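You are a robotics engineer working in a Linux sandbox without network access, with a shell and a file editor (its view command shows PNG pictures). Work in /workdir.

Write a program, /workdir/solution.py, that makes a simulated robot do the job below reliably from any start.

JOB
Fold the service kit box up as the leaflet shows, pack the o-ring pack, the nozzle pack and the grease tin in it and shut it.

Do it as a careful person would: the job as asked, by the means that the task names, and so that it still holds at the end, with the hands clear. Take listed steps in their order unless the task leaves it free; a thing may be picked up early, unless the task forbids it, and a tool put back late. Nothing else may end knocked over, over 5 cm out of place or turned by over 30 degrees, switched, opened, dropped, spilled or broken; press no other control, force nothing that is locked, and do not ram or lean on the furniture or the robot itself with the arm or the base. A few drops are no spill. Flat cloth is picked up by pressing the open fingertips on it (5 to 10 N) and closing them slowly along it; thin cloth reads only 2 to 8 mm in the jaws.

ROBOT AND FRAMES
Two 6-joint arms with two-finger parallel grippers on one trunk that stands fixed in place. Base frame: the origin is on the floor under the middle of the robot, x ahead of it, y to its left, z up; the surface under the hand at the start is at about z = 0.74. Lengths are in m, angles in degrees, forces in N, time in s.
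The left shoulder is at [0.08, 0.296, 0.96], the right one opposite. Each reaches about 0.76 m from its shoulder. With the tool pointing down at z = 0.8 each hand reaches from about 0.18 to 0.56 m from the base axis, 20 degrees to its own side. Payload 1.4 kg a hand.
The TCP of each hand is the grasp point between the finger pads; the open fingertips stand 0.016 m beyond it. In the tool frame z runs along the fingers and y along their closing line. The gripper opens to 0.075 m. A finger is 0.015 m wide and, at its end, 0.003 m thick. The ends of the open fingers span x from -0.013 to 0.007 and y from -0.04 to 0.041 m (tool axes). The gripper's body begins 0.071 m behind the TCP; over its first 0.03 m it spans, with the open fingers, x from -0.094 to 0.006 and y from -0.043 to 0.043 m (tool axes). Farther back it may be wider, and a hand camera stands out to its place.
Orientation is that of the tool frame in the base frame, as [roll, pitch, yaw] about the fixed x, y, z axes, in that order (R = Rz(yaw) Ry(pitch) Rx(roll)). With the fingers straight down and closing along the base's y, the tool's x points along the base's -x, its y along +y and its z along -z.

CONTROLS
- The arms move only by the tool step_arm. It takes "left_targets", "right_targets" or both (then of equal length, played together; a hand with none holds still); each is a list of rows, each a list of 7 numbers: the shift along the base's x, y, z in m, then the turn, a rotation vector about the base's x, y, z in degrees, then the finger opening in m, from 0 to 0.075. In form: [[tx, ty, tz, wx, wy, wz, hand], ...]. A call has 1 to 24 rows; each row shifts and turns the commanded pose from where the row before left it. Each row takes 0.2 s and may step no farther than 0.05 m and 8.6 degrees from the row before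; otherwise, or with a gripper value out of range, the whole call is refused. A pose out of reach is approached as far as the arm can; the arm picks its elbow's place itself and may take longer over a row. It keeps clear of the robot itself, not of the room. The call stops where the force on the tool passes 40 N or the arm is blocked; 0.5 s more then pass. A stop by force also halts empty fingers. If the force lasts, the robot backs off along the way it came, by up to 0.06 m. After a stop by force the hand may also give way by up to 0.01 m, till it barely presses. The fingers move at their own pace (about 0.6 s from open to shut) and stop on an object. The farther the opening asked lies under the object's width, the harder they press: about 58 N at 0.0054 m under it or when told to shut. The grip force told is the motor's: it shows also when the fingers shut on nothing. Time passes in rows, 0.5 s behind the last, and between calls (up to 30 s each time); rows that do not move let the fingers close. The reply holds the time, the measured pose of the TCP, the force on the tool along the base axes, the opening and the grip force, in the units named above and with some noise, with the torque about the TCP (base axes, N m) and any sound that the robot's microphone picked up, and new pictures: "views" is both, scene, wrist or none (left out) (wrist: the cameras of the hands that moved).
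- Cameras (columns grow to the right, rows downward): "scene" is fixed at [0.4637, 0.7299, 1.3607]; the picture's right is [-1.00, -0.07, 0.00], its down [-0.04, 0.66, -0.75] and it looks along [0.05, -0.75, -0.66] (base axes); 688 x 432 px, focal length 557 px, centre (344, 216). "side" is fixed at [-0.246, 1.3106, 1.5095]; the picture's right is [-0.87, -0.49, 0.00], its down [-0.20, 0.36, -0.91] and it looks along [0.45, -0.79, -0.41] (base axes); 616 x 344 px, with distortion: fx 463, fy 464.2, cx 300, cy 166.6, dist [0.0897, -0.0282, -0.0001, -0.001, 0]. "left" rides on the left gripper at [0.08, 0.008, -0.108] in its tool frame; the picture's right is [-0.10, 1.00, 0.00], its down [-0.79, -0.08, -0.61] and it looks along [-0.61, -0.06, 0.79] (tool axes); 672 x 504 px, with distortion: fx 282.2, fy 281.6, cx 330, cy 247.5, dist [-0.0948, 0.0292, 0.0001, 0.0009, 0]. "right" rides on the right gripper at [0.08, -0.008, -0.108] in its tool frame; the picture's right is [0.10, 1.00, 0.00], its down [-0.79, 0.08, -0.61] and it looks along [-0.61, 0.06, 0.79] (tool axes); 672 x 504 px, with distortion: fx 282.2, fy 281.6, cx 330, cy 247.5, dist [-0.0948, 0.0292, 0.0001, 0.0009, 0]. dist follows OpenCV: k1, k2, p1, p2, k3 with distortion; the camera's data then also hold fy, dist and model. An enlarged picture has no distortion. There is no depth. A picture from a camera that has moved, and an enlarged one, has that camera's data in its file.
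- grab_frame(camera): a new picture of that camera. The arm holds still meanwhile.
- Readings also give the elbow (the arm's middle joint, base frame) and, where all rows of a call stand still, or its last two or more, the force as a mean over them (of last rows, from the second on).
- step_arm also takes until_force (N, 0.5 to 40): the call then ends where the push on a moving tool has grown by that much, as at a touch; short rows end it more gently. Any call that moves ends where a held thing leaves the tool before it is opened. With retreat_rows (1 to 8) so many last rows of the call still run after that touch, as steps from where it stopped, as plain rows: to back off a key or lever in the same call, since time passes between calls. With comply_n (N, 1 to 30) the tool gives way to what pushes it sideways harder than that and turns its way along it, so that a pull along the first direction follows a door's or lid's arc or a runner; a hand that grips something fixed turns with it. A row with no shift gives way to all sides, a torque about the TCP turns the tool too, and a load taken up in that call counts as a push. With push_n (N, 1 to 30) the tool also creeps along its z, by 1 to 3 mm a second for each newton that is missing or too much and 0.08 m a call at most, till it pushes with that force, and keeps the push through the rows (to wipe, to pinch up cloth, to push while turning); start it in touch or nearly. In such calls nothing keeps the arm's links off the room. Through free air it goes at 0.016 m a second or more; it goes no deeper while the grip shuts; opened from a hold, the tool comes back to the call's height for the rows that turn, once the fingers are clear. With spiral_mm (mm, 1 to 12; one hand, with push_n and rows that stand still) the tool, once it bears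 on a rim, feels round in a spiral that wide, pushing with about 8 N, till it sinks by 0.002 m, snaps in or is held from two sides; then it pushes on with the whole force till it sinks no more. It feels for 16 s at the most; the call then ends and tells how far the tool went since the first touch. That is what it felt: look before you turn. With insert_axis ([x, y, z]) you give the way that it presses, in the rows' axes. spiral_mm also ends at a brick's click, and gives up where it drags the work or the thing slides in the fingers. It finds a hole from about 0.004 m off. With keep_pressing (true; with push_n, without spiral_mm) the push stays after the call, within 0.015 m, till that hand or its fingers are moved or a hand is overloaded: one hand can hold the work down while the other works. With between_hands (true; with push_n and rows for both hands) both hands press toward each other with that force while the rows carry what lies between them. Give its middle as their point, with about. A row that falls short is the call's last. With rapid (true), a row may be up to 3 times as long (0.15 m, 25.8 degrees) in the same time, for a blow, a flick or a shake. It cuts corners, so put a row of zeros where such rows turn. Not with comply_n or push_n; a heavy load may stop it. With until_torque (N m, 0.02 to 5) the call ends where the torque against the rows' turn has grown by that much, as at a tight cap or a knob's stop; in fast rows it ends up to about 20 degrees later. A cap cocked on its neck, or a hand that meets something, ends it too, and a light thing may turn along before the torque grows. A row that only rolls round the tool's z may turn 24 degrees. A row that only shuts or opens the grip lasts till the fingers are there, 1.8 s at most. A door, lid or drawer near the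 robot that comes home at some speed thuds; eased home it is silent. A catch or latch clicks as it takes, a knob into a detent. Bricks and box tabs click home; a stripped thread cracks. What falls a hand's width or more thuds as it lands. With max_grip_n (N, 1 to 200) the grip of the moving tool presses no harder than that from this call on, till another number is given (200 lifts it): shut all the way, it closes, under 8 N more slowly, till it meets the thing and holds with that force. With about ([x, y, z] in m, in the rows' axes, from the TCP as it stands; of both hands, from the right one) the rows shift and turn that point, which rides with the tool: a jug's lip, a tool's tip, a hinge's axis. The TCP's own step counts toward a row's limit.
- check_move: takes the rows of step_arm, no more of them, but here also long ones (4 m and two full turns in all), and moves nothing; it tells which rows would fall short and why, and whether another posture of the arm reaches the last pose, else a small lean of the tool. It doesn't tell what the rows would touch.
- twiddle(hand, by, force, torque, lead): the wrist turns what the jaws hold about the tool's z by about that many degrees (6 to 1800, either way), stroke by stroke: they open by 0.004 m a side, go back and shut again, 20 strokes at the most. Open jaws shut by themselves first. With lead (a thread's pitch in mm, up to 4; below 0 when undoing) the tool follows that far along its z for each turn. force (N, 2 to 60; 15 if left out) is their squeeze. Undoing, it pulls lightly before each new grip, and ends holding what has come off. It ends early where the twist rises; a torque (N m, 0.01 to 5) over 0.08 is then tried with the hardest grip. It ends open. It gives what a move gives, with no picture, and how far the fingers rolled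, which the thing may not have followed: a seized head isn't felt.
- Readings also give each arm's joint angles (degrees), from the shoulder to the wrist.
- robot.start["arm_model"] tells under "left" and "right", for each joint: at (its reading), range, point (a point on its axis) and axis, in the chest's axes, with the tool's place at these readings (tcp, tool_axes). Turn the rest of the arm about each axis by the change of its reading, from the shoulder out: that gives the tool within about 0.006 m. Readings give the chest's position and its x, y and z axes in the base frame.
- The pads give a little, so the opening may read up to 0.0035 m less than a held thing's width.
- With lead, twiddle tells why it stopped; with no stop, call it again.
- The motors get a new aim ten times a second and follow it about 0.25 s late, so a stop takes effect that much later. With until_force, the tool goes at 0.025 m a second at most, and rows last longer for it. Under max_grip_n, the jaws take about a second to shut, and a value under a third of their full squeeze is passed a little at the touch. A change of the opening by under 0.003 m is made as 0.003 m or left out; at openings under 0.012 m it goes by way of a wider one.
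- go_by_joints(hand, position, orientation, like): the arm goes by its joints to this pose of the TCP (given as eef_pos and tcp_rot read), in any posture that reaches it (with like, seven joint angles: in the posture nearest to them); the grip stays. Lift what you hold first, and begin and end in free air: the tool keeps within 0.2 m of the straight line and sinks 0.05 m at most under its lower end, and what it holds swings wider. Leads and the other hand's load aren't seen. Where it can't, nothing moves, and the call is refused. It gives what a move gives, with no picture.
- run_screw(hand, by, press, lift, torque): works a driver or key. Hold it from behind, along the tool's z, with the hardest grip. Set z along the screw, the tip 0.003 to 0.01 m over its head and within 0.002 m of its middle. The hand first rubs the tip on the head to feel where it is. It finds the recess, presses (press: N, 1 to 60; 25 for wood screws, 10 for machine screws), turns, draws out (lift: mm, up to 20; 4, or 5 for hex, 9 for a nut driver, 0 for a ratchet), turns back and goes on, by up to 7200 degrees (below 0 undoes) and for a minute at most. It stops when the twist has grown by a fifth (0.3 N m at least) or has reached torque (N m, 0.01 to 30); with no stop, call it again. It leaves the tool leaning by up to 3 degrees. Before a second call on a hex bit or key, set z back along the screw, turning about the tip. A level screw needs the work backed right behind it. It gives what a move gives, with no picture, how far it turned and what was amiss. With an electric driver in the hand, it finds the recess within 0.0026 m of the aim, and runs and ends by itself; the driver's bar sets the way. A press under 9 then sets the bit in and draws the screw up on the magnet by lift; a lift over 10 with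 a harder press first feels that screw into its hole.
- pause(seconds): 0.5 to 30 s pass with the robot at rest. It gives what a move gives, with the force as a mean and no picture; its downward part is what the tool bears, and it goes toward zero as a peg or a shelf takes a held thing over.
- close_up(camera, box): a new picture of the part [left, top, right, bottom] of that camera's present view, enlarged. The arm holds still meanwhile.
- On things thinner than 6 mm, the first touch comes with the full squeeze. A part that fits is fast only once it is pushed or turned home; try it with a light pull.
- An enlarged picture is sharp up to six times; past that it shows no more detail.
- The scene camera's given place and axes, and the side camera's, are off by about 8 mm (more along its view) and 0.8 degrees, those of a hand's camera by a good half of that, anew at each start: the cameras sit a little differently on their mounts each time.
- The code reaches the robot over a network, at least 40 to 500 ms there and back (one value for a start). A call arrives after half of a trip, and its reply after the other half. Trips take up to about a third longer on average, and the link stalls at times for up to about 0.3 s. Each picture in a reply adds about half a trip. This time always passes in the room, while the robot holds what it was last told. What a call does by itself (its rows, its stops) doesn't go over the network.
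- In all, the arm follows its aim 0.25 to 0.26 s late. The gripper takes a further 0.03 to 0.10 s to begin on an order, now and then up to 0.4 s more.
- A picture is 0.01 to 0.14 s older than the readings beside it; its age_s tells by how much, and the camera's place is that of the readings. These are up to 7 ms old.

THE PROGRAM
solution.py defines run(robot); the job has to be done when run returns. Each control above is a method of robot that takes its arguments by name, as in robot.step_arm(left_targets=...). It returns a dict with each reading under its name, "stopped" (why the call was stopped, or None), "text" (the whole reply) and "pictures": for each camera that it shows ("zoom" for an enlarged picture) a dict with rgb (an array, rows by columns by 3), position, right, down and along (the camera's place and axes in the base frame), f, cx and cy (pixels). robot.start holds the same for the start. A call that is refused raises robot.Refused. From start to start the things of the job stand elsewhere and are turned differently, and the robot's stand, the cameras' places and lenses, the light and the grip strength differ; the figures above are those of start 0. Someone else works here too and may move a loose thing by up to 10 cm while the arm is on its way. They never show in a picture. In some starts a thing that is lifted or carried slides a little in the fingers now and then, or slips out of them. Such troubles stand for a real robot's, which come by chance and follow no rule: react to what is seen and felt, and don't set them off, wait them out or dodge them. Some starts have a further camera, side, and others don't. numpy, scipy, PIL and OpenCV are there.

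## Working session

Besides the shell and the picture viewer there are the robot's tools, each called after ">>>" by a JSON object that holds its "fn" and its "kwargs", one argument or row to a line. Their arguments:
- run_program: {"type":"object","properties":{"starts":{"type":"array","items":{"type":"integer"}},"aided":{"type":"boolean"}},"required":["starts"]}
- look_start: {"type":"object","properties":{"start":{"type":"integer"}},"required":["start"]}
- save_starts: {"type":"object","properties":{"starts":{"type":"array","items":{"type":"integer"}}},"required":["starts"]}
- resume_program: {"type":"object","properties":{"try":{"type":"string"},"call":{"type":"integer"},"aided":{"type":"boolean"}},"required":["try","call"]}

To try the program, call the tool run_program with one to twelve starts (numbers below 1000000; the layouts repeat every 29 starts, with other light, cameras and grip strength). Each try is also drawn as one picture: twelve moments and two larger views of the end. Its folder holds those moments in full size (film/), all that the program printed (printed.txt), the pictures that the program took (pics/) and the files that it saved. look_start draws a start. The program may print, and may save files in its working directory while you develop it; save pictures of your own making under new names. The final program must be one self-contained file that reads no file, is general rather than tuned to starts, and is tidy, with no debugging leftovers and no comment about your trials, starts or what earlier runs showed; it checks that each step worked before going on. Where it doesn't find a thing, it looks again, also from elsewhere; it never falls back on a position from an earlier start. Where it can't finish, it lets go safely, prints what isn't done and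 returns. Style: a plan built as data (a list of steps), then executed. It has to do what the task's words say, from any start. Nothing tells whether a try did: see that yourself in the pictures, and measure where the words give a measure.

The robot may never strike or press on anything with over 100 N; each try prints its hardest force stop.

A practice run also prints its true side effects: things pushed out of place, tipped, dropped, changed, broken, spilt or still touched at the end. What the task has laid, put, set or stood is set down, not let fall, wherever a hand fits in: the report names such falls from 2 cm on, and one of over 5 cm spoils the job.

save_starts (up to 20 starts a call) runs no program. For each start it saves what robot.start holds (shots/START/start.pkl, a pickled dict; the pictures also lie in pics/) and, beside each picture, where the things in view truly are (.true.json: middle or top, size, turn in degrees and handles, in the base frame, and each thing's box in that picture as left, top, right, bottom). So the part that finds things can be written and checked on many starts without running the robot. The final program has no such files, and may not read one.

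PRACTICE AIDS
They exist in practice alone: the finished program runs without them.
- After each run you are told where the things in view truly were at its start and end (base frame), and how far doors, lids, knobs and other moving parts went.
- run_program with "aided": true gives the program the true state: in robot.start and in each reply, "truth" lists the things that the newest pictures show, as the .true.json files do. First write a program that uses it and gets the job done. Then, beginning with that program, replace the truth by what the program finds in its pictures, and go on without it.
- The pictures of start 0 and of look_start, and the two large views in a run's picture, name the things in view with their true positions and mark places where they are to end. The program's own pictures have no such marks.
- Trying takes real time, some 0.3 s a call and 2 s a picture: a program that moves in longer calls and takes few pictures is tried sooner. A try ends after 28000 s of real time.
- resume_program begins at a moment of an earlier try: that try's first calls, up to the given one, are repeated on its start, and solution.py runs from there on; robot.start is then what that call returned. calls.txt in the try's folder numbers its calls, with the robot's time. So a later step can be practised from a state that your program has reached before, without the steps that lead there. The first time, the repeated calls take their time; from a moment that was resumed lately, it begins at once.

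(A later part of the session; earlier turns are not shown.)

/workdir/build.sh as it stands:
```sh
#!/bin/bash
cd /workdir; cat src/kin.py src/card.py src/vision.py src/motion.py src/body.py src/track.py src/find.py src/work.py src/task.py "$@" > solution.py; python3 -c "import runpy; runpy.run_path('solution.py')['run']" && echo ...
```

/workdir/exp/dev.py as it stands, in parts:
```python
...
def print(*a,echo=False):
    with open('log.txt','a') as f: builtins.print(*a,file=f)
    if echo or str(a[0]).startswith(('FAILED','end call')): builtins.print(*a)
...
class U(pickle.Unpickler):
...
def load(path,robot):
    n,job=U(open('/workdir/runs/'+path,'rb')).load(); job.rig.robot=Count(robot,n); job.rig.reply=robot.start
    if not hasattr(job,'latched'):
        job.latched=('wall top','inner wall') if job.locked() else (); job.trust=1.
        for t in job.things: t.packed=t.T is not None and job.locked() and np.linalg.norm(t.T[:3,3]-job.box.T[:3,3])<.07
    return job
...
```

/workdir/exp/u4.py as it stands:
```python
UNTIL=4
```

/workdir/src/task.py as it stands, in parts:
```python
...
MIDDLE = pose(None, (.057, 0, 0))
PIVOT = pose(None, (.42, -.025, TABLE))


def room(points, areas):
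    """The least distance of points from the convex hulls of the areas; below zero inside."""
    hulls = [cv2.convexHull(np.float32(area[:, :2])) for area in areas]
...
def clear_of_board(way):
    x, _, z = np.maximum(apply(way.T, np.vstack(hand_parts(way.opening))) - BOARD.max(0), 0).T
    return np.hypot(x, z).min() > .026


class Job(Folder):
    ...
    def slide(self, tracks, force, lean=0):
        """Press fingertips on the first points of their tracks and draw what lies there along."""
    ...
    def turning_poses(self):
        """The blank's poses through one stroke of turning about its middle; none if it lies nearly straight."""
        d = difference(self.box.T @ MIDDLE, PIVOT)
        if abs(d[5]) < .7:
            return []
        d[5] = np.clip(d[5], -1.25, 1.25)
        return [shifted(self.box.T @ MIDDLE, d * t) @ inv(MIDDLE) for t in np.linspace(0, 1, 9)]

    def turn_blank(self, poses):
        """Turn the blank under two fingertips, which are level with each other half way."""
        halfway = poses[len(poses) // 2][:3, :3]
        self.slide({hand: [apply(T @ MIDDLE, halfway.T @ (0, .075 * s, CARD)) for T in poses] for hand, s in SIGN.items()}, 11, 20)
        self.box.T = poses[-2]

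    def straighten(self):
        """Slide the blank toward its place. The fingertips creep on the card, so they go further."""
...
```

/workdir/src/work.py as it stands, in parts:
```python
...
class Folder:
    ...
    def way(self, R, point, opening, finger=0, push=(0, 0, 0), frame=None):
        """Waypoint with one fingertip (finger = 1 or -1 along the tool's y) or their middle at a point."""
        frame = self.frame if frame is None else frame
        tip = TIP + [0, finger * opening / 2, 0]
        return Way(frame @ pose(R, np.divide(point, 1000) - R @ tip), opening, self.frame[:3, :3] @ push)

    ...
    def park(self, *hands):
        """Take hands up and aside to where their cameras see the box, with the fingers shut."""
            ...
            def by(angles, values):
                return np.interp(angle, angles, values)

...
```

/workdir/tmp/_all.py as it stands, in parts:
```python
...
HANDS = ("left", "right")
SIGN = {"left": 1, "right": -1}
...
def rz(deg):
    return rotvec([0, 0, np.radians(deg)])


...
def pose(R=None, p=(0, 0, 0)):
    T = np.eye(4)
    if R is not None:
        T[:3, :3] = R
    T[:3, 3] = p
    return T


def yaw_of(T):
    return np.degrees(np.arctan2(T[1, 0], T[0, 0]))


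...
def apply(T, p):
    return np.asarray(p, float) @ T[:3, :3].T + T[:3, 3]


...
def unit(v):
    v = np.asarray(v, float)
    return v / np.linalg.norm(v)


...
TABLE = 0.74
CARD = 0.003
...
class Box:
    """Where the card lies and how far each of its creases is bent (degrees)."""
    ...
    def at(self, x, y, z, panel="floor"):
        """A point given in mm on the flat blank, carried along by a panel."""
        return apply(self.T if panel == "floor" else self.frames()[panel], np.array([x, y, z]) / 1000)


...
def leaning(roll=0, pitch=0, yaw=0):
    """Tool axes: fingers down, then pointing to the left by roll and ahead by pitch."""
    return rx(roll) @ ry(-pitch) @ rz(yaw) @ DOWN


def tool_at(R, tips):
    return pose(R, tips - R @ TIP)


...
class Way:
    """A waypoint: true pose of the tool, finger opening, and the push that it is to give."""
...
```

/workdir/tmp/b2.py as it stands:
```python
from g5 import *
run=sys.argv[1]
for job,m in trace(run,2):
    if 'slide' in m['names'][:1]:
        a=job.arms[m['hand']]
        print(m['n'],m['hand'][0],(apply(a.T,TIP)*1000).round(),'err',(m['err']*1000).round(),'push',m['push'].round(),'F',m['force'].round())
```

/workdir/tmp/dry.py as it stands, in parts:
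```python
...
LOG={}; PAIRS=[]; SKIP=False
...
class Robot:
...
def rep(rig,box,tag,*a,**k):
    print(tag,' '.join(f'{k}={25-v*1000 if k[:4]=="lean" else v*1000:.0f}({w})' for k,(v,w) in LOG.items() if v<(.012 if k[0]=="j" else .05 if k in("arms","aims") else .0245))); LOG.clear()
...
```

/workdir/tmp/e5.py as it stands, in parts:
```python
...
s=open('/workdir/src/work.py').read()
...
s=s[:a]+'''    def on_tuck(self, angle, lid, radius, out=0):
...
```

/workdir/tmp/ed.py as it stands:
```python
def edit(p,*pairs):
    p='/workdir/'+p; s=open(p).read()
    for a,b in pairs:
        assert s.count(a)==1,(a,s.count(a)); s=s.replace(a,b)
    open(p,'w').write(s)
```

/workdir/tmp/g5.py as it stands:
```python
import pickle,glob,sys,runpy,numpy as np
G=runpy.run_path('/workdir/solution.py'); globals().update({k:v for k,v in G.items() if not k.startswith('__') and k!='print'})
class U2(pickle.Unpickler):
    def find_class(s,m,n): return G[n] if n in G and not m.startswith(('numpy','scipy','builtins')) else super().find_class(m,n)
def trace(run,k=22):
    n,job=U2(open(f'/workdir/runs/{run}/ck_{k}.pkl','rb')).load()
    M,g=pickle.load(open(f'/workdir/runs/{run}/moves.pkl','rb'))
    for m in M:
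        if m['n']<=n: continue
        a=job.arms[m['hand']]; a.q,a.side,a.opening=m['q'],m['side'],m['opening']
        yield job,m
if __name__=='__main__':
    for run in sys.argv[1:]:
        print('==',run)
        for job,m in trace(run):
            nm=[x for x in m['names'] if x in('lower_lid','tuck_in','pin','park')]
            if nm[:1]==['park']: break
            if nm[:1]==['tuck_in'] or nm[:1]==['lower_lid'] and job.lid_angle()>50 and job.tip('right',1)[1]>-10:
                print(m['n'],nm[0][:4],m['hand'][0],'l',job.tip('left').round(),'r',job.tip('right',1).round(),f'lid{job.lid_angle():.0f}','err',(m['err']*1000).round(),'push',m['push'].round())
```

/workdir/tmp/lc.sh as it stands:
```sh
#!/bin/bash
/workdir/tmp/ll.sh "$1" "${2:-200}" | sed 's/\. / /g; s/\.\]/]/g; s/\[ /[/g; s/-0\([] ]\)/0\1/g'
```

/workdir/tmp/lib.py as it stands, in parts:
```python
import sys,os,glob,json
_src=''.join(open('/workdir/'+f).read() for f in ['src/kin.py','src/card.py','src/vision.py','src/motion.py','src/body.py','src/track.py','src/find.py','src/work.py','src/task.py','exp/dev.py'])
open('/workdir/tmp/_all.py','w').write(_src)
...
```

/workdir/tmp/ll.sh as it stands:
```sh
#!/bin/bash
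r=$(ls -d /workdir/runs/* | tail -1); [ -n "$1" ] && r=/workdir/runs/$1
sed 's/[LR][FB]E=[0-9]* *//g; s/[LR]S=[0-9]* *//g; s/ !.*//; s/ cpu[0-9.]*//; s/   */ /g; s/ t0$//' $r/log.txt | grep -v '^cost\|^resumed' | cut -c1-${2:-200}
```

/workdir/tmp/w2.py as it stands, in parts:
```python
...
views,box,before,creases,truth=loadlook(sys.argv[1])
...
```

```bash
cd /workdir/tmp; python3 - <<'E'
from ed import edit
edit('src/task.py',
('''PIVOT = pose(None, (.42, -.025, TABLE))
''','''PIVOT = pose(None, (.42, -.025, TABLE))

# Pairs of places on the blank (mm) that give two fingertips a good lever to turn it by.
LEVERS = [((35, 109), (35, -109)), ((-48, 109), (168, -100)), ((-48, -109), (168, 100)), ((-92, 0), (215, 0))]
'''),
('''        """Turn the blank under two fingertips, which are level with each other half way."""
        halfway = poses[len(poses) // 2][:3, :3]
        self.slide({hand: [apply(T @ MIDDLE, halfway.T @ (0, .075 * s, CARD)) for T in poses] for hand, s in SIGN.items()}, 11, 20)
''','''        """Turn the blank under two fingertips, on the places that lie most nearly abreast half way."""
        pairs = [[np.array([Box(T).at(*place, 3) for T in poses]) for place in lever] for lever in LEVERS]
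        tracks = max(pairs, key=lambda pair: abs(unit((pair[0] - pair[1]).mean(0))[1]))
        self.slide(dict(zip(HANDS, sorted(tracks, key=lambda track: -track[:, 1].mean()))), 11, 20)
'''))
E
cd ..; ./build.sh exp/dev.py exp/u4.py; cd tmp; cat lib.py | head -20; cat > dry4.py <<'E'
import dry2
from dry2 import *
cases=[(417.6,-102.6,145),(492,-16,-173)]+[(*(apply(PIVOT@pose(rz(y)),(-.057,0,0))[:2]*1000),y) for y in range(-175,180,15) if abs(y)>41]
for x,y,yaw in cases[int(sys.argv[1])::2]:
    n,job=U(open('/workdir/runs/110_start22/ck_3.pkl','rb')).load(); job.rig.robot=Robot(); job.box=Box(pose(rz(yaw),(x/1000,y/1000,TABLE)))
    for a in job.arms.values(): a.aim_known=True
    try: job.straighten(); job.park(*HANDS)
    except Trouble as e: print(e)
    LOG.pop('table',0); dry.rep(None,None,f'{yaw}>{yaw_of(job.box.T):.0f}')
E
(python3 dry4.py 0 > d1.txt & python3 dry4.py 1 > d2.txt; wait); cat d1.txt d2.txt
```

```text
built
import sys,os,glob,json
_src=''.join(open('/workdir/'+f).read() for f in ['src/kin.py','src/card.py','src/vision.py','src/motion.py','src/body.py','src/track.py','src/find.py','src/work.py','src/task.py','exp/dev.py'])
open('/workdir/tmp/_all.py','w').write(_src)
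sys.path.insert(0,'/workdir/tmp')
from _all import *
from builtins import print
sys.modules['_all'].print=lambda *a,**k:print(*a)
145>82 board=16(leftcam)
-175>-112 
-145>-82 
-115>-52 
-85>-22 
-55>-7 
65>8 
95>32 
125>62 
155>92 
-173>-110 
-160>-97 
-130>-67 
-100>-37 
-70>-9 
50>6 
80>17 
110>47 
140>77 
170>107 
```

```bash
cd /workdir; echo "UNTIL=3" > exp/u4.py; ./build.sh exp/dev.py exp/u4.py
```

```text
built
```

>>> {"fn": "run_program", "kwargs": {
  "starts": [27,51],
  "aided": true
}}

```text
start 27: the program ran to its end; ended at 289 s after 161 calls; force stops 0; side effects: none; picture: runs/111_start27/film.png
truly, at the start (base frame, m): service kit box middle [0.492, -0.016, 0.741], turned 97.0 degrees; o-ring pack middle [0.367, 0.171, 0.749], turned 141.0 degrees; service kit box inside top [0.491, -0.016, 0.743], turned 97.0 degrees; nozzle pack middle [0.536, -0.361, 0.749], turned 149.0 degrees; grease tin middle [0.425, -0.223, 0.749], turned 165.0 degrees; adjusting knob middle [0.455, -0.62, 0.853], turned -90.0 degrees; service kit box right lid wing middle [0.301, 0.061, 0.741], turned to 0.0 degrees (shut 90.0, open 0.0); service kit box right back ear middle [0.389, 0.082, 0.741], turned to 0.0 degrees (shut 90.0, open 0.0); service kit box lid middle [0.315, -0.037, 0.741], turned to 0.0 degrees (shut 90.0, open 0.0); service kit box back wall middle [0.401, -0.027, 0.741], turned to -0.0 degrees (shut 90.0, open 0.0); service kit box right side middle [0.48, 0.092, 0.741], turned to 0.0 degrees (shut 90.0, open 0.0); service kit box lid flap middle [0.234, -0.046, 0.741], turned to 0.0 degrees (shut 90.0, open 0.0); scrap dish middle [0.335, -0.77, 0.752], turned -90.0 degrees; service kit box left lid wing middle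 [0.324, -0.135, 0.741], turned to 0.0 degrees (shut 90.0, open 0.0); service kit box left back ear middle [0.414, -0.135, 0.741], turned to 0.0 degrees (shut 90.0, open 0.0); service kit box right front ear middle [0.573, 0.103, 0.741], turned to -0.0 degrees (shut 90.0, open 0.0)
truly, at the end (base frame, m): service kit box middle [0.367, 0.002, 0.742], turned -93.0 degrees; o-ring pack middle [0.509, 0.255, 0.749], turned -179.0 degrees; service kit box inside top [0.369, 0.002, 0.743], turned -93.0 degrees; nozzle pack middle [0.536, -0.361, 0.749], turned 149.0 degrees; grease tin middle [0.439, -0.299, 0.749], turned 165.0 degrees; service kit box left front ear middle [0.279, 0.116, 0.742], turned to 0.4 degrees (shut 90.0, open 0.0); service kit box right front ear middle [0.267, -0.102, 0.742], turned to 0.3 degrees (shut 90.0, open 0.0); service kit box right side middle [0.361, -0.107, 0.741], turned to -0.0 degrees (shut 90.0, open 0.0); service kit box left side middle [0.373, 0.111, 0.741], turned to -0.0 degrees (shut 90.0, open 0.0); service kit box right back ear middle [0.452, -0.112, 0.742], turned to 0.4 degrees (shut 90.0, open 0.0); service kit box wall top middle [0.25, 0.009, 0.742], turned to 0.2 degrees (shut 90.0, open 0.0); service kit box front wall middle [0.276, 0.007, 0.742], turned to 0.1 degrees (shut 90.0, open 0.0); service kit box left back ear middle [0.464, 0.106, 0.742], turned to 0.7 degrees (shut 90.0, open 0.0); service kit box inner wall middle [0.224, 0.01, 0.742], turned to 0.0 degrees (shut 90.0, open 0.0); folded work t-shirt middle [0.429, 0.503, 0.769], turned -89.0 degrees; folded work t-shirt middle [0.436, 0.506, 0.749], turned -91.0 degrees
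truly, parts that move: service kit box right lid wing turns from 90 (shut) to 0 (open) degrees: 0 at the start, -0.1 to 0.6 on the way, 0 at the end; service kit box right back ear turns from 90 (shut) to 0 (open) degrees: 0 at the start, 0 to 0.4 on the way, 0.4 at the end; service kit box lid turns from 90 (shut) to 0 (open) degrees: 0 at the start, 0 to 0.1 on the way, 0 at the end; service kit box back wall turns from 90 (shut) to 0 (open) degrees: -0 at the start, -0.2 to -0 on the way, 0 at the end; service kit box right side turns from 90 (shut) to 0 (open) degrees: 0 at the start, -0.2 to 0.2 on the way, -0 at the end; service kit box lid flap turns from 90 (shut) to 0 (open) degrees: 0 at the start, 0 to 0.5 on the way, 0.5 at the end; service kit box left lid wing turns from 90 (shut) to 0 (open) degrees: 0 at the start, -0.1 to 0.5 on the way, 0.5 at the end; service kit box left back ear turns from 90 (shut) to 0 (open) degrees: 0 at the start, 0 to 0.7 on the way, 0.7 at the end
end call 160 real304

start 51: the program ran to its end; ended at 307 s after 240 calls; force stops 0; side effects: none; picture: runs/111_start51/film.png
truly, at the start (base frame, m): service kit box middle [0.418, -0.103, 0.741], turned 55.0 degrees; o-ring pack middle [0.374, 0.195, 0.749], turned 84.0 degrees; service kit box inside top [0.416, -0.102, 0.743], turned 55.0 degrees; nozzle pack middle [0.535, -0.342, 0.749], turned 38.0 degrees; grease tin middle [0.417, -0.396, 0.749], turned -169.0 degrees; service kit box lid middle [0.271, -0.001, 0.741], turned to -0.0 degrees (shut 90.0, open 0.0); service kit box left side middle [0.355, -0.192, 0.741], turned to 0.0 degrees (shut 90.0, open 0.0); service kit box lid flap middle [0.204, 0.045, 0.741], turned to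 0.0 degrees (shut 90.0, open 0.0); service kit box right lid wing middle [0.325, 0.082, 0.741], turned to 0.0 degrees (shut 90.0, open 0.0); service kit box left front ear middle [0.433, -0.246, 0.741], turned to -0.0 degrees (shut 90.0, open 0.0); service kit box back wall middle [0.342, -0.05, 0.741], turned to -0.0 degrees (shut 90.0, open 0.0); service kit box left lid wing middle [0.212, -0.081, 0.741], turned to 0.0 degrees (shut 90.0, open 0.0); service kit box left back ear middle [0.281, -0.14, 0.741], turned to 0.0 degrees (shut 90.0, open 0.0); service kit box right back ear middle [0.405, 0.039, 0.741], turned to 0.0 degrees (shut 90.0, open 0.0); service kit box front wall middle [0.493, -0.155, 0.741], turned to -0.0 degrees (shut 90.0, open 0.0); service kit box wall top middle [0.514, -0.17, 0.741], turned to -0.0 degrees (shut 90.0, open 0.0)
truly, at the end (base frame, m): service kit box middle [0.418, -0.103, 0.741], turned 55.0 degrees; o-ring pack middle [0.512, 0.271, 0.749], turned 3.0 degrees; service kit box inside top [0.416, -0.102, 0.743], turned 55.0 degrees; nozzle pack middle [0.535, -0.342, 0.749], turned 38.0 degrees; grease tin middle [0.417, -0.396, 0.749], turned -169.0 degrees; service kit box left side middle [0.355, -0.192, 0.742], turned to 0.0 degrees (shut 90.0, open 0.0); service kit box left back ear middle [0.281, -0.14, 0.742], turned to -0.0 degrees (shut 90.0, open 0.0); service kit box left front ear middle [0.433, -0.246, 0.742], turned to 0.0 degrees (shut 90.0, open 0.0); service kit box left lid wing middle [0.212, -0.081, 0.741], turned to 0.0 degrees (shut 90.0, open 0.0); service kit box right lid wing middle [0.325, 0.082, 0.741], turned to -0.0 degrees (shut 90.0, open 0.0); service kit box back wall middle [0.342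, -0.05, 0.741], turned to -0.0 degrees (shut 90.0, open 0.0); service kit box lid flap middle [0.204, 0.045, 0.741], turned to 0.0 degrees (shut 90.0, open 0.0); folded work t-shirt middle [0.429, 0.453, 0.769], turned -89.0 degrees; service kit box front wall middle [0.493, -0.155, 0.741], turned to -0.0 degrees (shut 90.0, open 0.0); service kit box lid middle [0.271, -0.001, 0.741], turned to 0.0 degrees (shut 90.0, open 0.0); service kit box wall top middle [0.514, -0.17, 0.741], turned to 0.0 degrees (shut 90.0, open 0.0)
truly, parts that move: service kit box lid turns from 90 (shut) to 0 (open) degrees: -0 at the start, -0 to -0 on the way, 0 at the end; service kit box left side turns from 90 (shut) to 0 (open) degrees: 0 at the start, 0 to 0 on the way, 0 at the end; service kit box lid flap turns from 90 (shut) to 0 (open) degrees: 0 at the start, 0 to 0 on the way, 0 at the end; service kit box right lid wing turns from 90 (shut) to 0 (open) degrees: 0 at the start, 0 to 0 on the way, -0 at the end; service kit box left front ear turns from 90 (shut) to 0 (open) degrees: -0 at the start, -0 to -0 on the way, 0 at the end; service kit box back wall turns from 90 (shut) to 0 (open) degrees: -0 at the start, -0 to -0 on the way, -0 at the end; service kit box left lid wing turns from 90 (shut) to 0 (open) degrees: 0 at the start, 0 to 0 on the way, 0 at the end; service kit box left back ear turns from 90 (shut) to 0 (open) degrees: 0 at the start, 0 to 0 on the way, -0 at the end
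FAILED lay the blank straight cannot lay the blank straight
```

```bash
cd /workdir; for s in 27 51; do echo == $s; tmp/lc.sh 111_start$s 130 | cut -c1-150 | grep -E "look|FAIL|Trou|call"; done; cd tmp; python3 b2.py 111_start27 | awk 'NR%8==5||NR%8==6||NR%8==3||NR%8==4'
```

```text
== 27
[0] find the blank call 0 real0
[1] find the things to pack call 27 real47
[2] lay the blank straight call 30 real50
Trouble while trying to clear the blank's way: the o-ring pack is not held properly
 look48 t77 trust0.99 box[497.8 -19.6] -174.1 || off[-5.8 3.6] 0.4 true: 
 look73 t116 trust0.99 box[497.7 -19.4] -174.0 || off[-5.7 3.4] 0.4 true: 
 look96 t151 trust0.99 box[497.5 -19.3] -174.0 || off[-5.5 3.3] 0.3 true: 
 look111 t184 trust0.99 box[439.3 28.4] -115.4 || off[-5.3 2.6] 0.6 true: 
 look126 t217 trust1.00 box[392.8 40.8] -63.7 || off[-4.8 2.2] 0.5 true: 
 look145 t256 trust1.00 box[358.6 -7.6] -6.3 || off[-3.6 2.6] 0.6 true: 
 look160 t284 trust1.00 box[371.5 0.1] -3.8 || off[-4.5 1.9] 0.9 true: 
end call 160 real304
== 51
[0] find the blank call 0 real0
[1] find the things to pack call 27 real41
[2] lay the blank straight call 30 real44
 look52 t66 trust1.00 box[416.2 -117.7] 143.4 || off[1.8 14.7] 1.8 true: 
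 call 54 ["left hand out of reach, approached as far as the arm can: row 4 (row 4: the arm would meet the robot's body; short by 0
Trouble while trying to lay the blank straight: a hand fell short of its way
 look63 t80 trust1.00 box[415.8 -117.3] 143.4 || off[2.2 14.3] 1.8 true: 
 call 65 ["left hand out of reach, approached as far as the arm can: row 4 (row 4: the arm would meet the robot's body; short by 0
 call 67 ["left hand out of reach, approached as far as the arm can: row 1 (row 1: the arm would meet the robot's body; short by 0
Trouble while trying to lay the blank straight: a hand fell short of its way
 look76 t96 trust0.99 box[415.7 -117.4] 143.4 || off[2.3 14.4] 1.8 true: 
 call 80 ["left hand out of reach, approached as far as the arm can: row 1 (row 1: the arm would meet the robot's body; short by 0
Trouble while trying to lay the blank straight: a hand fell short of its way
 look89 t112 trust0.99 box[415.8 -117.2] 143.4 || off[2.2 14.2] 1.8 true: 
 call 91 ["left hand out of reach, approached as far as the arm can: row 4 (row 4: the arm would meet the robot's body; short by 0
Trouble while trying to lay the blank straight: a hand fell short of its way
 look100 t126 trust1.00 box[415.7 -117.7] 143.4 || off[2.3 14.7] 1.8 true: 
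 call 102 ["left hand out of reach, approached as far as the arm can: row 4 (row 4: the arm would meet the robot's body; short by 
Trouble while trying to lay the blank straight: a hand fell short of its way
 look111 t140 trust0.99 box[415.6 -117.5] 143.4 || off[2.4 14.5] 1.8 true: 
 call 113 ["left hand out of reach, approached as far as the arm can: row 4 (row 4: the arm would meet the robot's body; short by 
Trouble while trying to lay the blank straight: a hand fell short of its way
 look122 t154 trust0.99 box[415.7 -117.5] 143.4 || off[2.3 14.5] 1.8 true: 
 call 124 ["left hand out of reach, approached as far as the arm can: row 4 (row 4: the arm would meet the robot's body; short by 
 call 126 ["left hand out of reach, approached as far as the arm can: row 1 (row 1: the arm would meet the robot's body; short by 
Trouble while trying to lay the blank straight: a hand fell short of its way
 look135 t169 trust0.99 box[415.6 -117.3] 143.4 || off[2.4 14.3] 1.8 true: 
 call 137 ["left hand out of reach, approached as far as the arm can: row 4 (row 4: the arm would meet the robot's body; short by 
 call 139 ["left hand out of reach, approached as far as the arm can: row 1 (row 1: the arm would meet the robot's body; short by 
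Trouble while trying to lay the blank straight: a hand fell short of its way
 look148 t185 trust0.99 box[415.8 -117.3] 143.4 || off[2.2 14.3] 1.8 true: 
 call 161 ["left hand out of reach, approached as far as the arm can: row 2 (row 2: the arm would meet the robot's body; short by 
 call 162 ["left hand out of reach, approached as far as the arm can: row 1 (row 1: the arm would meet the robot's body; short by 
 call 163 ["left hand out of reach, approached as far as the arm can: row 2 (row 2: the arm would meet the robot's body; short by 
 call 165 ["left hand out of reach, approached as far as the arm can: row 1 (row 1: the arm would meet the robot's body; short by 
Trouble while trying to lay the blank straight: a hand fell short of its way
 look177 t222 trust0.99 box[415.9 -118.2] 143.3 || off[2.1 15.2] 1.8 true: 
 call 187 ["left hand out of reach, approached as far as the arm can: row 1 (row 1: the arm would meet the robot's body; short by 
Trouble while trying to lay the blank straight: a hand fell short of its way
 look200 t254 trust0.99 box[416 -117.9] 143.4 || off[2 14.9] 1.8 true: 
 call 202 ["left hand out of reach, approached as far as the arm can: row 4 (row 4: the arm would meet the robot's body; short by 
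 call 204 ["left hand out of reach, approached as far as the arm can: row 1 (row 1: the arm would meet the robot's body; short by 
Trouble while trying to lay the blank straight: a hand fell short of its way
 look213 t270 trust1.00 box[415.9 -117.8] 143.4 || off[2.1 14.8] 1.8 true: 
 call 226 ["left hand out of reach, approached as far as the arm can: row 1 (row 1: the arm would meet the robot's body; short by 
Trouble while trying to lay the blank straight: a hand fell short of its way
 look239 t304 trust1.00 box[416 -118] 143.4 || off[2 15] 1.8 true: 
FAILED lay the blank straight cannot lay the blank straight
104 l [532.  98. 742.] err [-2.  4. -1.] push [  0.   0. -11.] F [-3.  3. 17.]
104 r [ 339. -141.  741.] err [-2. -5. -2.] push [  0.   0. -11.] F [-5. -5. 14.]
106 l [338. 112. 738.] err [ 2. 11. -5.] push [ -4.   0. -11.] F [9. 1. 7.]
106 r [ 466. -165.  741.] err [-28. -10.  -2.] push [  4.  -1. -11.] F [-12.  -3.  16.]
119 l [475. 115. 741.] err [-4.  4. -2.] push [  0.   0. -11.] F [-2.  2. 17.]
119 r [ 344. -169.  741.] err [-3. -4. -2.] push [  0.   0. -11.] F [-7. -2. 15.]
121 l [314.  93. 738.] err [ 1. 15. -5.] push [ -4.  -1. -11.] F [8. 2. 7.]
121 r [ 511. -146.  742.] err [-23. -11.  -1.] push [  4.   1. -11.] F [-12.  -5.  17.]
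138 l [467. 137. 741.] err [-2.  5. -2.] push [  0.   0. -11.] F [ 2.  3. 16.]
138 r [ 376. -158.  741.] err [-1. -4. -2.] push [  0.   0. -11.] F [ 2. -2. 17.]
140 l [313.  95. 738.] err [-2. 11. -5.] push [ -4.  -1. -11.] F [7. 2. 6.]
140 r [ 524. -127.  742.] err [-7. -2. -1.] push [  4.   1. -11.] F [-9. -3. 14.]
154 l [370. 100. 739.] err [-1.  4. -4.] push [  0.   0. -11.] F [ 5. -2.  6.]
154 r [ 348. -115.  741.] err [-1. -3. -2.] push [  0.   0. -11.] F [ 2.  0. 15.]
155 l [381. 111. 739.] err [ 3.  3. -4.] push [  2.   4. -11.] F [-8. -5. 10.]
155 r [ 368. -108.  741.] err [-18.  -6.  -2.] push [  4.   1. -11.] F [-11.  -2.  16.]
```

```bash
cd /workdir/tmp; grep -m2 "robot's body" ../runs/111_start51/log.txt | cut -c1-300; cat > b3.py <<'E'
from lib import *
class J(Job):
    def __init__(s,T): s.box=Box(T)
for x,y,yaw in [(415.8,-117.5,143.4),(430,-88,143),(497,-19,-174)]+[(*(apply(PIVOT@pose(rz(y)),(-.057,0,0))[:2]*1000),y) for y in range(45,181,15)]:
    job=J(pose(rz(yaw),(x/1000,y/1000,TABLE))); poses=job.turning_poses(); out=f'{yaw}'
    for lever in LEVERS:
        pair=[np.array([Box(T).at(*place,3) for T in poses]) for place in lever]; m=abs(unit((pair[0]-pair[1]).mean(0))[1])
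        P=np.vstack(pair); k=P[:,0].argmin()
        if m>.6: out+=f' | {m:.2f} min{P[k,:2]*1000} max{P[:,0].max()*1000:.0f}'
    print(out)
for x in np.arange(.22,.31,.01): print(round(x,2),[clear_of_board(Way(tool_at(leaning(-20),np.array([x,0,z])),0.)) for z in (.743,.755,.78,.815)])
E
python3 b3.py; cat ../src/body.py
```

```text
  call 54 ["left hand out of reach, approached as far as the arm can: row 4 (row 4: the arm would meet the robot's body; short by 0.006 m and 0.0 degrees)"]
  call 65 ["left hand out of reach, approached as far as the arm can: row 4 (row 4: the arm would meet the robot's body; short by 0.005 m and 0.0 degrees)"]
143.4 | 0.90 min[283.6 -90.7] max550 | 0.95 min[243.2  10.7] max490
143 | 0.89 min[283.2 -89.7] max550 | 0.96 min[258.3  41.4] max503
-174 | 0.75 min[318.3  19.9] max532 | 1.00 min[336.  100.9] max533 | 0.67 min[283.2 -41.5] max588
45 | 0.92 min[327.4  36.5] max482 | 0.92 min[ 315. -134.] max531
60 | 0.87 min[314.6  10.4] max503 | 0.96 min[ 315. -134.] max531
75 | 0.78 min[309. -18.] max520 | 0.99 min[ 321.6 -140. ] max525 | 0.63 min[271.3 -33.8] max578
90 | 0.99 min[320.  86.] max529 | 0.81 min[278.6 -72. ] max570
105 | 0.92 min[294.7  56.3] max552 | 0.93 min[ 295.6 -107. ] max552
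120 | 0.64 min[268.8 -31.1] max568 | 0.79 min[277.9  21.1] max567 | 0.99 min[ 321.  -136.4] max525
135 | 0.82 min[275.5 -70. ] max559 | 0.99 min[308.3  86.7] max525
150 | 0.94 min[ 292.1 -105.9] max540 | 0.91 min[283.2  54. ] max549
165 | 0.63 min[312.5 -53.4] max531 | 1.00 min[ 317.4 -136.2] max513 | 0.78 min[267.4  15.9] max564
180 | 0.81 min[323.5 -80.2] max530 | 0.98 min[309.  75.] max525
0.22 [np.False_, np.True_, np.True_, np.True_]
0.23 [np.False_, np.True_, np.True_, np.True_]
0.24 [np.False_, np.True_, np.True_, np.True_]
0.25 [np.False_, np.True_, np.True_, np.True_]
0.26 [np.False_, np.True_, np.True_, np.True_]
0.27 [np.True_, np.True_, np.True_, np.True_]
0.28 [np.True_, np.True_, np.True_, np.True_]
0.29 [np.True_, np.True_, np.True_, np.True_]
0.3 [np.True_, np.True_, np.True_, np.True_]


# ---------------------------------------------------------------- the shape of the arms

def block(x, y, z):
    return np.array(np.meshgrid(x, y, z)).reshape(3, -1).T / 1000


def ball(centre, radius):
    d = np.array([v for v in block(*[(-1, 0, 1)] * 3) if v.any()])
    return centre + radius * d / np.linalg.norm(d, axis=1, keepdims=True)


FINGER_SECTIONS = [(16, -4.3, 2.2), (0, -15, 4.5), (-15, -29, 8), (-31, -48, 15), (-50, -80, 22)]


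def hand_parts(opening):
    """Convex pieces of a hand in its tool frame, each as its corners."""
    parts = [block((-94, 7), (-50, 50), (-71, -101)), block((-75, -13), (-31, 31), (-101, -190)),
             block((-14, 90), (-16, 16), (-112, -128)), block((76, 108), (-24, 24), (-108, -138))]
    for s in (1, -1):
        y = s * opening * 500
        sections = [block((x, 7), (y, y + s * thick), z) for z, x, thick in FINGER_SECTIONS]
        parts += [np.vstack(pair) for pair in zip(sections, sections[1:])]
        parts.append(block((-94, 8), (y - s * 3, y + s * 23), (-50, -71)))
    return parts


def beside_hand(way, points):
    """The least distance of points from a hand that comes along its fingers to a waypoint."""
    x, y, z = apply(inv(way.T), points).T * 1000
    levels, flares, thicks = np.array([*FINGER_SECTIONS, (-60, -94, 23)])[::-1].T
    wide = np.maximum(way.opening * 500 + np.interp(z, levels, thicks), 50 * (z < -65))
    gaps = np.max([np.interp(z, levels, flares) - x, x - np.where(z < -100, 108, 8), np.abs(y) - wide], 0)
    return gaps[z < 15].min(initial=100) / 1000


def arm_parts(arm):
    """Convex pieces of a whole arm in the base frame."""
    _, P, A = arm.chain.frames(arm.q + arm.offsets)
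    P = apply(arm.base, P)
    motor = 1.5 * P[4] - .5 * P[5]
    links = [(P[1], .05, P[2], .055), (P[2], .055, P[3], .045), (P[3], .048, motor, .046), (P[4], .042, P[5], .036)]
    return [apply(arm.T, part) for part in hand_parts(arm.opening)] + [
        np.vstack([ball(a, r), ball(b, t)]) for a, r, b, t in links]


def silhouette(view, parts, margin):
    """Mask of the pixels that convex pieces cover."""
    mask = np.zeros(view.rgb.shape[:2], np.uint8)
    for part in parts:
        a, b = np.triu_indices(len(part), 1)
        if apply(inv(view.T), part)[:, 2].min() < .05:
            part = np.vstack([part[a] + t * (part[b] - part[a]) for t in np.linspace(0, 1, 9)])
        p = apply(inv(view.T), part)
        ahead = (p[:, 2] > .01) & (np.hypot(p[:, 0], p[:, 1]) < 2.5 * p[:, 2])
        if ahead.sum() > 2:
            cv2.fillConvexPoly(mask, cv2.convexHull(view.project(part[ahead]).round().astype(np.int32)), 1)
    return cv2.dilate(mask, np.ones((2 * margin + 1,) * 2, np.uint8))
```

```bash
cd /workdir/tmp; python3 - <<'E'
from ed import edit
edit('src/task.py',
('''        """Turn the blank under two fingertips, on the places that lie most nearly abreast half way."""
        pairs = [[np.array([Box(T).at(*place, 3) for T in poses]) for place in lever] for lever in LEVERS]
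        tracks = max(pairs, key=lambda pair: abs(unit((pair[0] - pair[1]).mean(0))[1]))
''','''        """Turn the blank under two fingertips, on places that keep abreast and away from the robot's body."""
        def merit(tracks):
            return abs(unit((tracks[0] - tracks[1]).mean(0))[1]) + 20 * min(tracks[..., 0].min() - .275, 0)

        tracks = max((np.array([[Box(T).at(*place, 3) for T in poses] for place in lever]) for lever in LEVERS), key=merit)
'''))
E
cd ..; ./build.sh exp/dev.py; cd tmp; (python3 dry4.py 0 > d1.txt & python3 dry4.py 1 > d2.txt; wait); cat d1.txt d2.txt | tr '\n' ';'; grep -A12 "^\[2\]" ../runs/111_start27/log.txt | cut -c1-150
```

```text
built
145>82 ;-175>-112 ;-145>-82 ;-115>-52 ;-85>-22 ;-55>-7 ;65>8 ;95>32 ;125>62 ;155>92 ;-173>-110 ;-160>-97 ;-130>-67 ;-100>-37 ;-70>-9 ;50>6 ;80>17 ;110>47 ;140>77 ;170>107 ;[2] lay the blank straight call 30 real50
  > clear the blank's way
    o-ring pack [375. 171. 740.] 140
    held o-r o0.0 at [52.3 16.7  4.8] yaw-8 tilt0
Trouble while trying to clear the blank's way: the o-ring pack is not held properly
  look48 cpu0.6 t77 trust0.99 box[497.8 -19.6] -174.1  || off[-5.8  3.6] 0.4 true:  !noz[ 5.8 -1.6] 0 tilt0
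  > clear the blank's way
    o-ring pack [431. 194. 740.] 130
    held o-r o43.5 at [-4.9 -0.8  1.7] yaw0 tilt0
    held o-r o43.5 at [-7.4 -2.1 -0.8] yaw1 tilt1
  look73 cpu0.6 t116 trust0.99 box[497.7 -19.4] -174.0  || off[-5.7  3.4] 0.4 true:  !noz[ 5.7 -2.4] 0 tilt0
  > clear the blank's way
    grease tin [ 430. -226.  740.] 0
```

>>> {"fn": "run_program", "kwargs": {
  "starts": [23,24,28,39,51,56,52,57,49,50,54,55],
  "aided": true
}}

```text
start 23: the program ran to its end; ended at 1501 s after 753 calls; force stops 0; side effects: none; picture: runs/112_start23/film.png
truly, at the start (base frame, m): service kit box middle [0.409, -0.129, 0.741], turned -74.0 degrees; o-ring pack middle [0.319, 0.102, 0.749], turned 43.0 degrees; service kit box inside top [0.411, -0.128, 0.743], turned -74.0 degrees; nozzle pack middle [0.552, -0.305, 0.749], turned -44.0 degrees; grease tin middle [0.35, -0.383, 0.749], turned -162.0 degrees; service kit box left front ear middle [0.288, -0.051, 0.741], turned to -0.0 degrees (shut 90.0, open 0.0); service kit box right front ear middle [0.349, -0.26, 0.741], turned to -0.0 degrees (shut 90.0, open 0.0); service kit box left side middle [0.378, -0.024, 0.741], turned to 0.0 degrees (shut 90.0, open 0.0); service kit box right side middle [0.44, -0.234, 0.741], turned to 0.0 degrees (shut 90.0, open 0.0); service kit box front wall middle [0.321, -0.155, 0.741], turned to -0.0 degrees (shut 90.0, open 0.0); service kit box wall top middle [0.296, -0.162, 0.741], turned to -0.0 degrees (shut 90.0, open 0.0); service kit box inner wall middle [0.272, -0.169, 0.741], turned to 0.0 degrees (shut 90.0, open 0.0); service kit box left back ear middle [0.466, 0.001, 0.741], turned to 0.0 degrees (shut 90.0, open 0.0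); service kit box right back ear middle [0.527, -0.208, 0.741], turned to 0.0 degrees (shut 90.0, open 0.0); service kit box back wall middle [0.497, -0.103, 0.741], turned to -0.0 degrees (shut 90.0, open 0.0); service kit box left lid wing middle [0.555, 0.017, 0.741], turned to 0.0 degrees (shut 90.0, open 0.0)
truly, at the end (base frame, m): service kit box middle [0.372, 0.036, 0.741], turned -178.0 degrees; o-ring pack middle [0.4, 0.063, 0.752], turned 2.0 degrees; service kit box inside top [0.372, 0.035, 0.743], turned -178.0 degrees; nozzle pack middle [0.396, 0.009, 0.752], turned 2.0 degrees; grease tin middle [0.325, 0.034, 0.752], turned -163.0 degrees; service kit box wall top middle [0.37, 0.102, 0.787], turned to 88.5 degrees (shut 90.0, open 0.0); service kit box right front ear middle [0.312, 0.101, 0.764], turned to 89.6 degrees (shut 90.0, open 0.0); service kit box front wall middle [0.37, 0.106, 0.764], turned to 89.3 degrees (shut 90.0, open 0.0); service kit box inner wall middle [0.37, 0.099, 0.765], turned to 90.6 degrees (shut 90.0, open 0.0); service kit box lid flap middle [0.37, 0.094, 0.765], turned to 85.4 degrees (shut 90.0, open 0.0); service kit box right back ear middle [0.313, -0.031, 0.764], turned to 89.4 degrees (shut 90.0, open 0.0); service kit box left front ear middle [0.428, 0.104, 0.764], turned to 89.6 degrees (shut 90.0, open 0.0); service kit box back wall middle [0.374, -0.034, 0.764], turned to 87.3 degrees (shut 90.0, open 0.0); service kit box right side middle [0.285, 0.034, 0.764], turned to 89.5 degrees (shut 90.0, open 0.0); service kit box right lid wing middle [0.29, 0.029, 0.768], turned to 88.1 degrees (shut 90.0, open 0.0); service kit box lid middle [0.372, 0.029, 0.785], turned to 94.2 degrees (shut 90.0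, open 0.0)
truly, parts that move: service kit box left front ear turns from 90 (shut) to 0 (open) degrees: -0 at the start, -6.8 to 156.8 on the way, 89.6 at the end; service kit box right front ear turns from 90 (shut) to 0 (open) degrees: -0 at the start, -7.4 to 152.6 on the way, 89.6 at the end; service kit box left side turns from 90 (shut) to 0 (open) degrees: 0 at the start, -0.1 to 139.5 on the way, 89.1 at the end; service kit box right side turns from 90 (shut) to 0 (open) degrees: 0 at the start, -0.1 to 139.8 on the way, 89.5 at the end; service kit box front wall turns from 90 (shut) to 0 (open) degrees: -0 at the start, -0.1 to 90.7 on the way, 89.3 at the end; service kit box wall top turns from 90 (shut) to 0 (open) degrees: -0 at the start, -0.3 to 109.8 on the way, 88.5 at the end; service kit box inner wall turns from 90 (shut) to 0 (open) degrees: 0 at the start, 0 to 111 on the way, 90.6 at the end; service kit box left back ear turns from 90 (shut) to 0 (open) degrees: 0 at the start, -7.1 to 150.9 on the way, 89.4 at the end
end call 752 real2091

start 24: the program ran to its end; ended at 1421 s after 758 calls; force stops 0; side effects: none; picture: runs/112_start24/film.png
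truly, at the start (base frame, m): service kit box middle [0.368, 0.022, 0.741], turned -57.0 degrees; o-ring pack middle [0.469, 0.294, 0.749], turned -82.0 degrees; service kit box inside top [0.37, 0.023, 0.743], turned -57.0 degrees; nozzle pack middle [0.582, -0.167, 0.749], turned 171.0 degrees; grease tin middle [0.408, -0.25, 0.749], turned 169.0 degrees; service kit box right front ear middle [0.349, -0.121, 0.741], turned to -0.0 degrees (shut 90.0, open 0.0); service kit box right side middle [0.428, -0.069, 0.741], turned to 0.0 degrees (shut 90.0, open 0.0); service kit box wall top middle [0.27, -0.042, 0.741], turned to -0.0 degrees (shut 90.0, open 0.0); service kit box front wall middle [0.292, -0.028, 0.741], turned to -0.0 degrees (shut 90.0, open 0.0); service kit box inner wall middle [0.249, -0.056, 0.741], turned to 0.0 degrees (shut 90.0, open 0.0); service kit box left front ear middle [0.23, 0.062, 0.741], turned to -0.0 degrees (shut 90.0, open 0.0); service kit box left side middle [0.309, 0.114, 0.741], turned to 0.0 degrees (shut 90.0, open 0.0); service kit box right back ear middle [0.504, -0.019, 0.741], turned to 0.0 degrees (shut 90.0, open 0.0); service kit box left back ear middle [0.385, 0.163, 0.741], turned to 0.0 degrees (shut 90.0, open 0.0); service kit box back wall middle [0.445, 0.072, 0.741], turned to -0.0 degrees (shut 90.0, open 0.0); service kit box left lid wing middle [0.466, 0.204, 0.741], turned to 0.0 degrees (shut 90.0, open 0.0)
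truly, at the end (base frame, m): service kit box middle [0.38, 0.039, 0.741], turned -178.0 degrees; o-ring pack middle [0.407, 0.065, 0.752], turned 1.0 degrees; service kit box inside top [0.38, 0.037, 0.743], turned -178.0 degrees; nozzle pack middle [0.405, 0.008, 0.752], turned -178.0 degrees; grease tin middle [0.335, 0.033, 0.752], turned 171.0 degrees; service kit box wall top middle [0.378, 0.105, 0.787], turned to 85.7 degrees (shut 90.0, open 0.0); service kit box right front ear middle [0.32, 0.103, 0.764], turned to 89.6 degrees (shut 90.0, open 0.0); service kit box front wall middle [0.378, 0.108, 0.764], turned to 89.4 degrees (shut 90.0, open 0.0); service kit box inner wall middle [0.378, 0.101, 0.765], turned to 93.4 degrees (shut 90.0, open 0.0); service kit box lid flap middle [0.378, 0.097, 0.762], turned to 84.6 degrees (shut 90.0, open 0.0); service kit box left front ear middle [0.436, 0.107, 0.764], turned to 89.6 degrees (shut 90.0, open 0.0); service kit box right back ear middle [0.321, -0.029, 0.764], turned to 90.4 degrees (shut 90.0, open 0.0); service kit box right side middle [0.293, 0.036, 0.764], turned to 89.7 degrees (shut 90.0, open 0.0); service kit box right lid wing middle [0.298, 0.031, 0.766], turned to 87.7 degrees (shut 90.0, open 0.0); service kit box lid middle [0.38, 0.032, 0.783], turned to 95.1 degrees (shut 90.0, open 0.0); service kit box back wall middle [0.383, -0.031, 0.764], turned to 87.9 degrees (shut 90.0, open 0.0)
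truly, parts that move: service kit box right front ear turns from 90 (shut) to 0 (open) degrees: -0 at the start, -6.7 to 157.2 on the way, 89.6 at the end; service kit box right side turns from 90 (shut) to 0 (open) degrees: 0 at the start, -0.1 to 139.4 on the way, 89.7 at the end; service kit box wall top turns from 90 (shut) to 0 (open) degrees: -0 at the start, -0.3 to 107.2 on the way, 85.7 at the end; service kit box front wall turns from 90 (shut) to 0 (open) degrees: -0 at the start, -0.1 to 90.6 on the way, 89.4 at the end; service kit box inner wall turns from 90 (shut) to 0 (open) degrees: 0 at the start, 0 to 111.2 on the way, 93.4 at the end; service kit box left front ear turns from 90 (shut) to 0 (open) degrees: -0 at the start, -7.5 to 159.3 on the way, 89.6 at the end; service kit box left side turns from 90 (shut) to 0 (open) degrees: 0 at the start, 0 to 139.8 on the way, 88.9 at the end; service kit box right back ear turns from 90 (shut) to 0 (open) degrees: 0 at the start, -6.9 to 152.5 on the way, 90.4 at the end
end call 755 real1933

start 28: the program ran to its end; ended at 1676 s after 803 calls; force stops 0; side effects: none; picture: runs/112_start28/film.png
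truly, at the start (base frame, m): service kit box middle [0.472, 0.046, 0.741], turned -104.0 degrees; o-ring pack middle [0.459, 0.23, 0.749], turned -92.0 degrees; service kit box inside top [0.474, 0.046, 0.743], turned -104.0 degrees; nozzle pack middle [0.52, -0.284, 0.749], turned 130.0 degrees; grease tin middle [0.333, -0.115, 0.749], turned -13.0 degrees; service kit box inner wall middle [0.333, 0.08, 0.741], turned to 0.0 degrees (shut 90.0, open 0.0); service kit box wall top middle [0.358, 0.074, 0.741], turned to -0.0 degrees (shut 90.0, open 0.0); service kit box left front ear middle [0.406, 0.175, 0.741], turned to -0.0 degrees (shut 90.0, open 0.0); service kit box front wall middle [0.383, 0.068, 0.741], turned to -0.0 degrees (shut 90.0, open 0.0); service kit box right front ear middle [0.355, -0.037, 0.741], turned to -0.0 degrees (shut 90.0, open 0.0); service kit box right side middle [0.446, -0.06, 0.741], turned to 0.0 degrees (shut 90.0, open 0.0); service kit box left side middle [0.498, 0.153, 0.741], turned to 0.0 degrees (shut 90.0, open 0.0); service kit box right back ear middle [0.535, -0.081, 0.741], turned to 0.0 degrees (shut 90.0, open 0.0); service kit box left back ear middle [0.586, 0.131, 0.741], turned to 0.0 degrees (shut 90.0, open 0.0); service kit box right lid wing middle [0.625, -0.092, 0.741], turned to 0.0 degrees (shut 90.0, open 0.0); service kit box back wall middle [0.561, 0.025, 0.741], turned to -0.0 degrees (shut 90.0, open 0.0)
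truly, at the end (base frame, m): service kit box middle [0.372, 0.027, 0.741], turned -180.0 degrees; o-ring pack middle [0.4, 0.052, 0.752], turned 179.0 degrees; service kit box inside top [0.372, 0.025, 0.743], turned -180.0 degrees; nozzle pack middle [0.391, -0.005, 0.752], turned -180.0 degrees; grease tin middle [0.328, 0.026, 0.752], turned -11.0 degrees; service kit box wall top middle [0.372, 0.093, 0.787], turned to 87.7 degrees (shut 90.0, open 0.0); service kit box right front ear middle [0.314, 0.093, 0.764], turned to 89.6 degrees (shut 90.0, open 0.0); service kit box front wall middle [0.372, 0.096, 0.764], turned to 89.3 degrees (shut 90.0, open 0.0); service kit box inner wall middle [0.372, 0.089, 0.765], turned to 91.5 degrees (shut 90.0, open 0.0); service kit box lid flap middle [0.372, 0.085, 0.762], turned to 86.5 degrees (shut 90.0, open 0.0); service kit box left front ear middle [0.43, 0.093, 0.764], turned to 89.6 degrees (shut 90.0, open 0.0); service kit box right back ear middle [0.311, -0.039, 0.764], turned to 89.5 degrees (shut 90.0, open 0.0); service kit box right side middle [0.285, 0.027, 0.764], turned to 89.5 degrees (shut 90.0, open 0.0); service kit box right lid wing middle [0.289, 0.023, 0.766], turned to 87.8 degrees (shut 90.0, open 0.0); service kit box lid middle [0.372, 0.021, 0.783], turned to 93.5 degrees (shut 90.0, open 0.0); service kit box back wall middle [0.372, -0.043, 0.764], turned to 89.4 degrees (shut 90.0, open 0.0)
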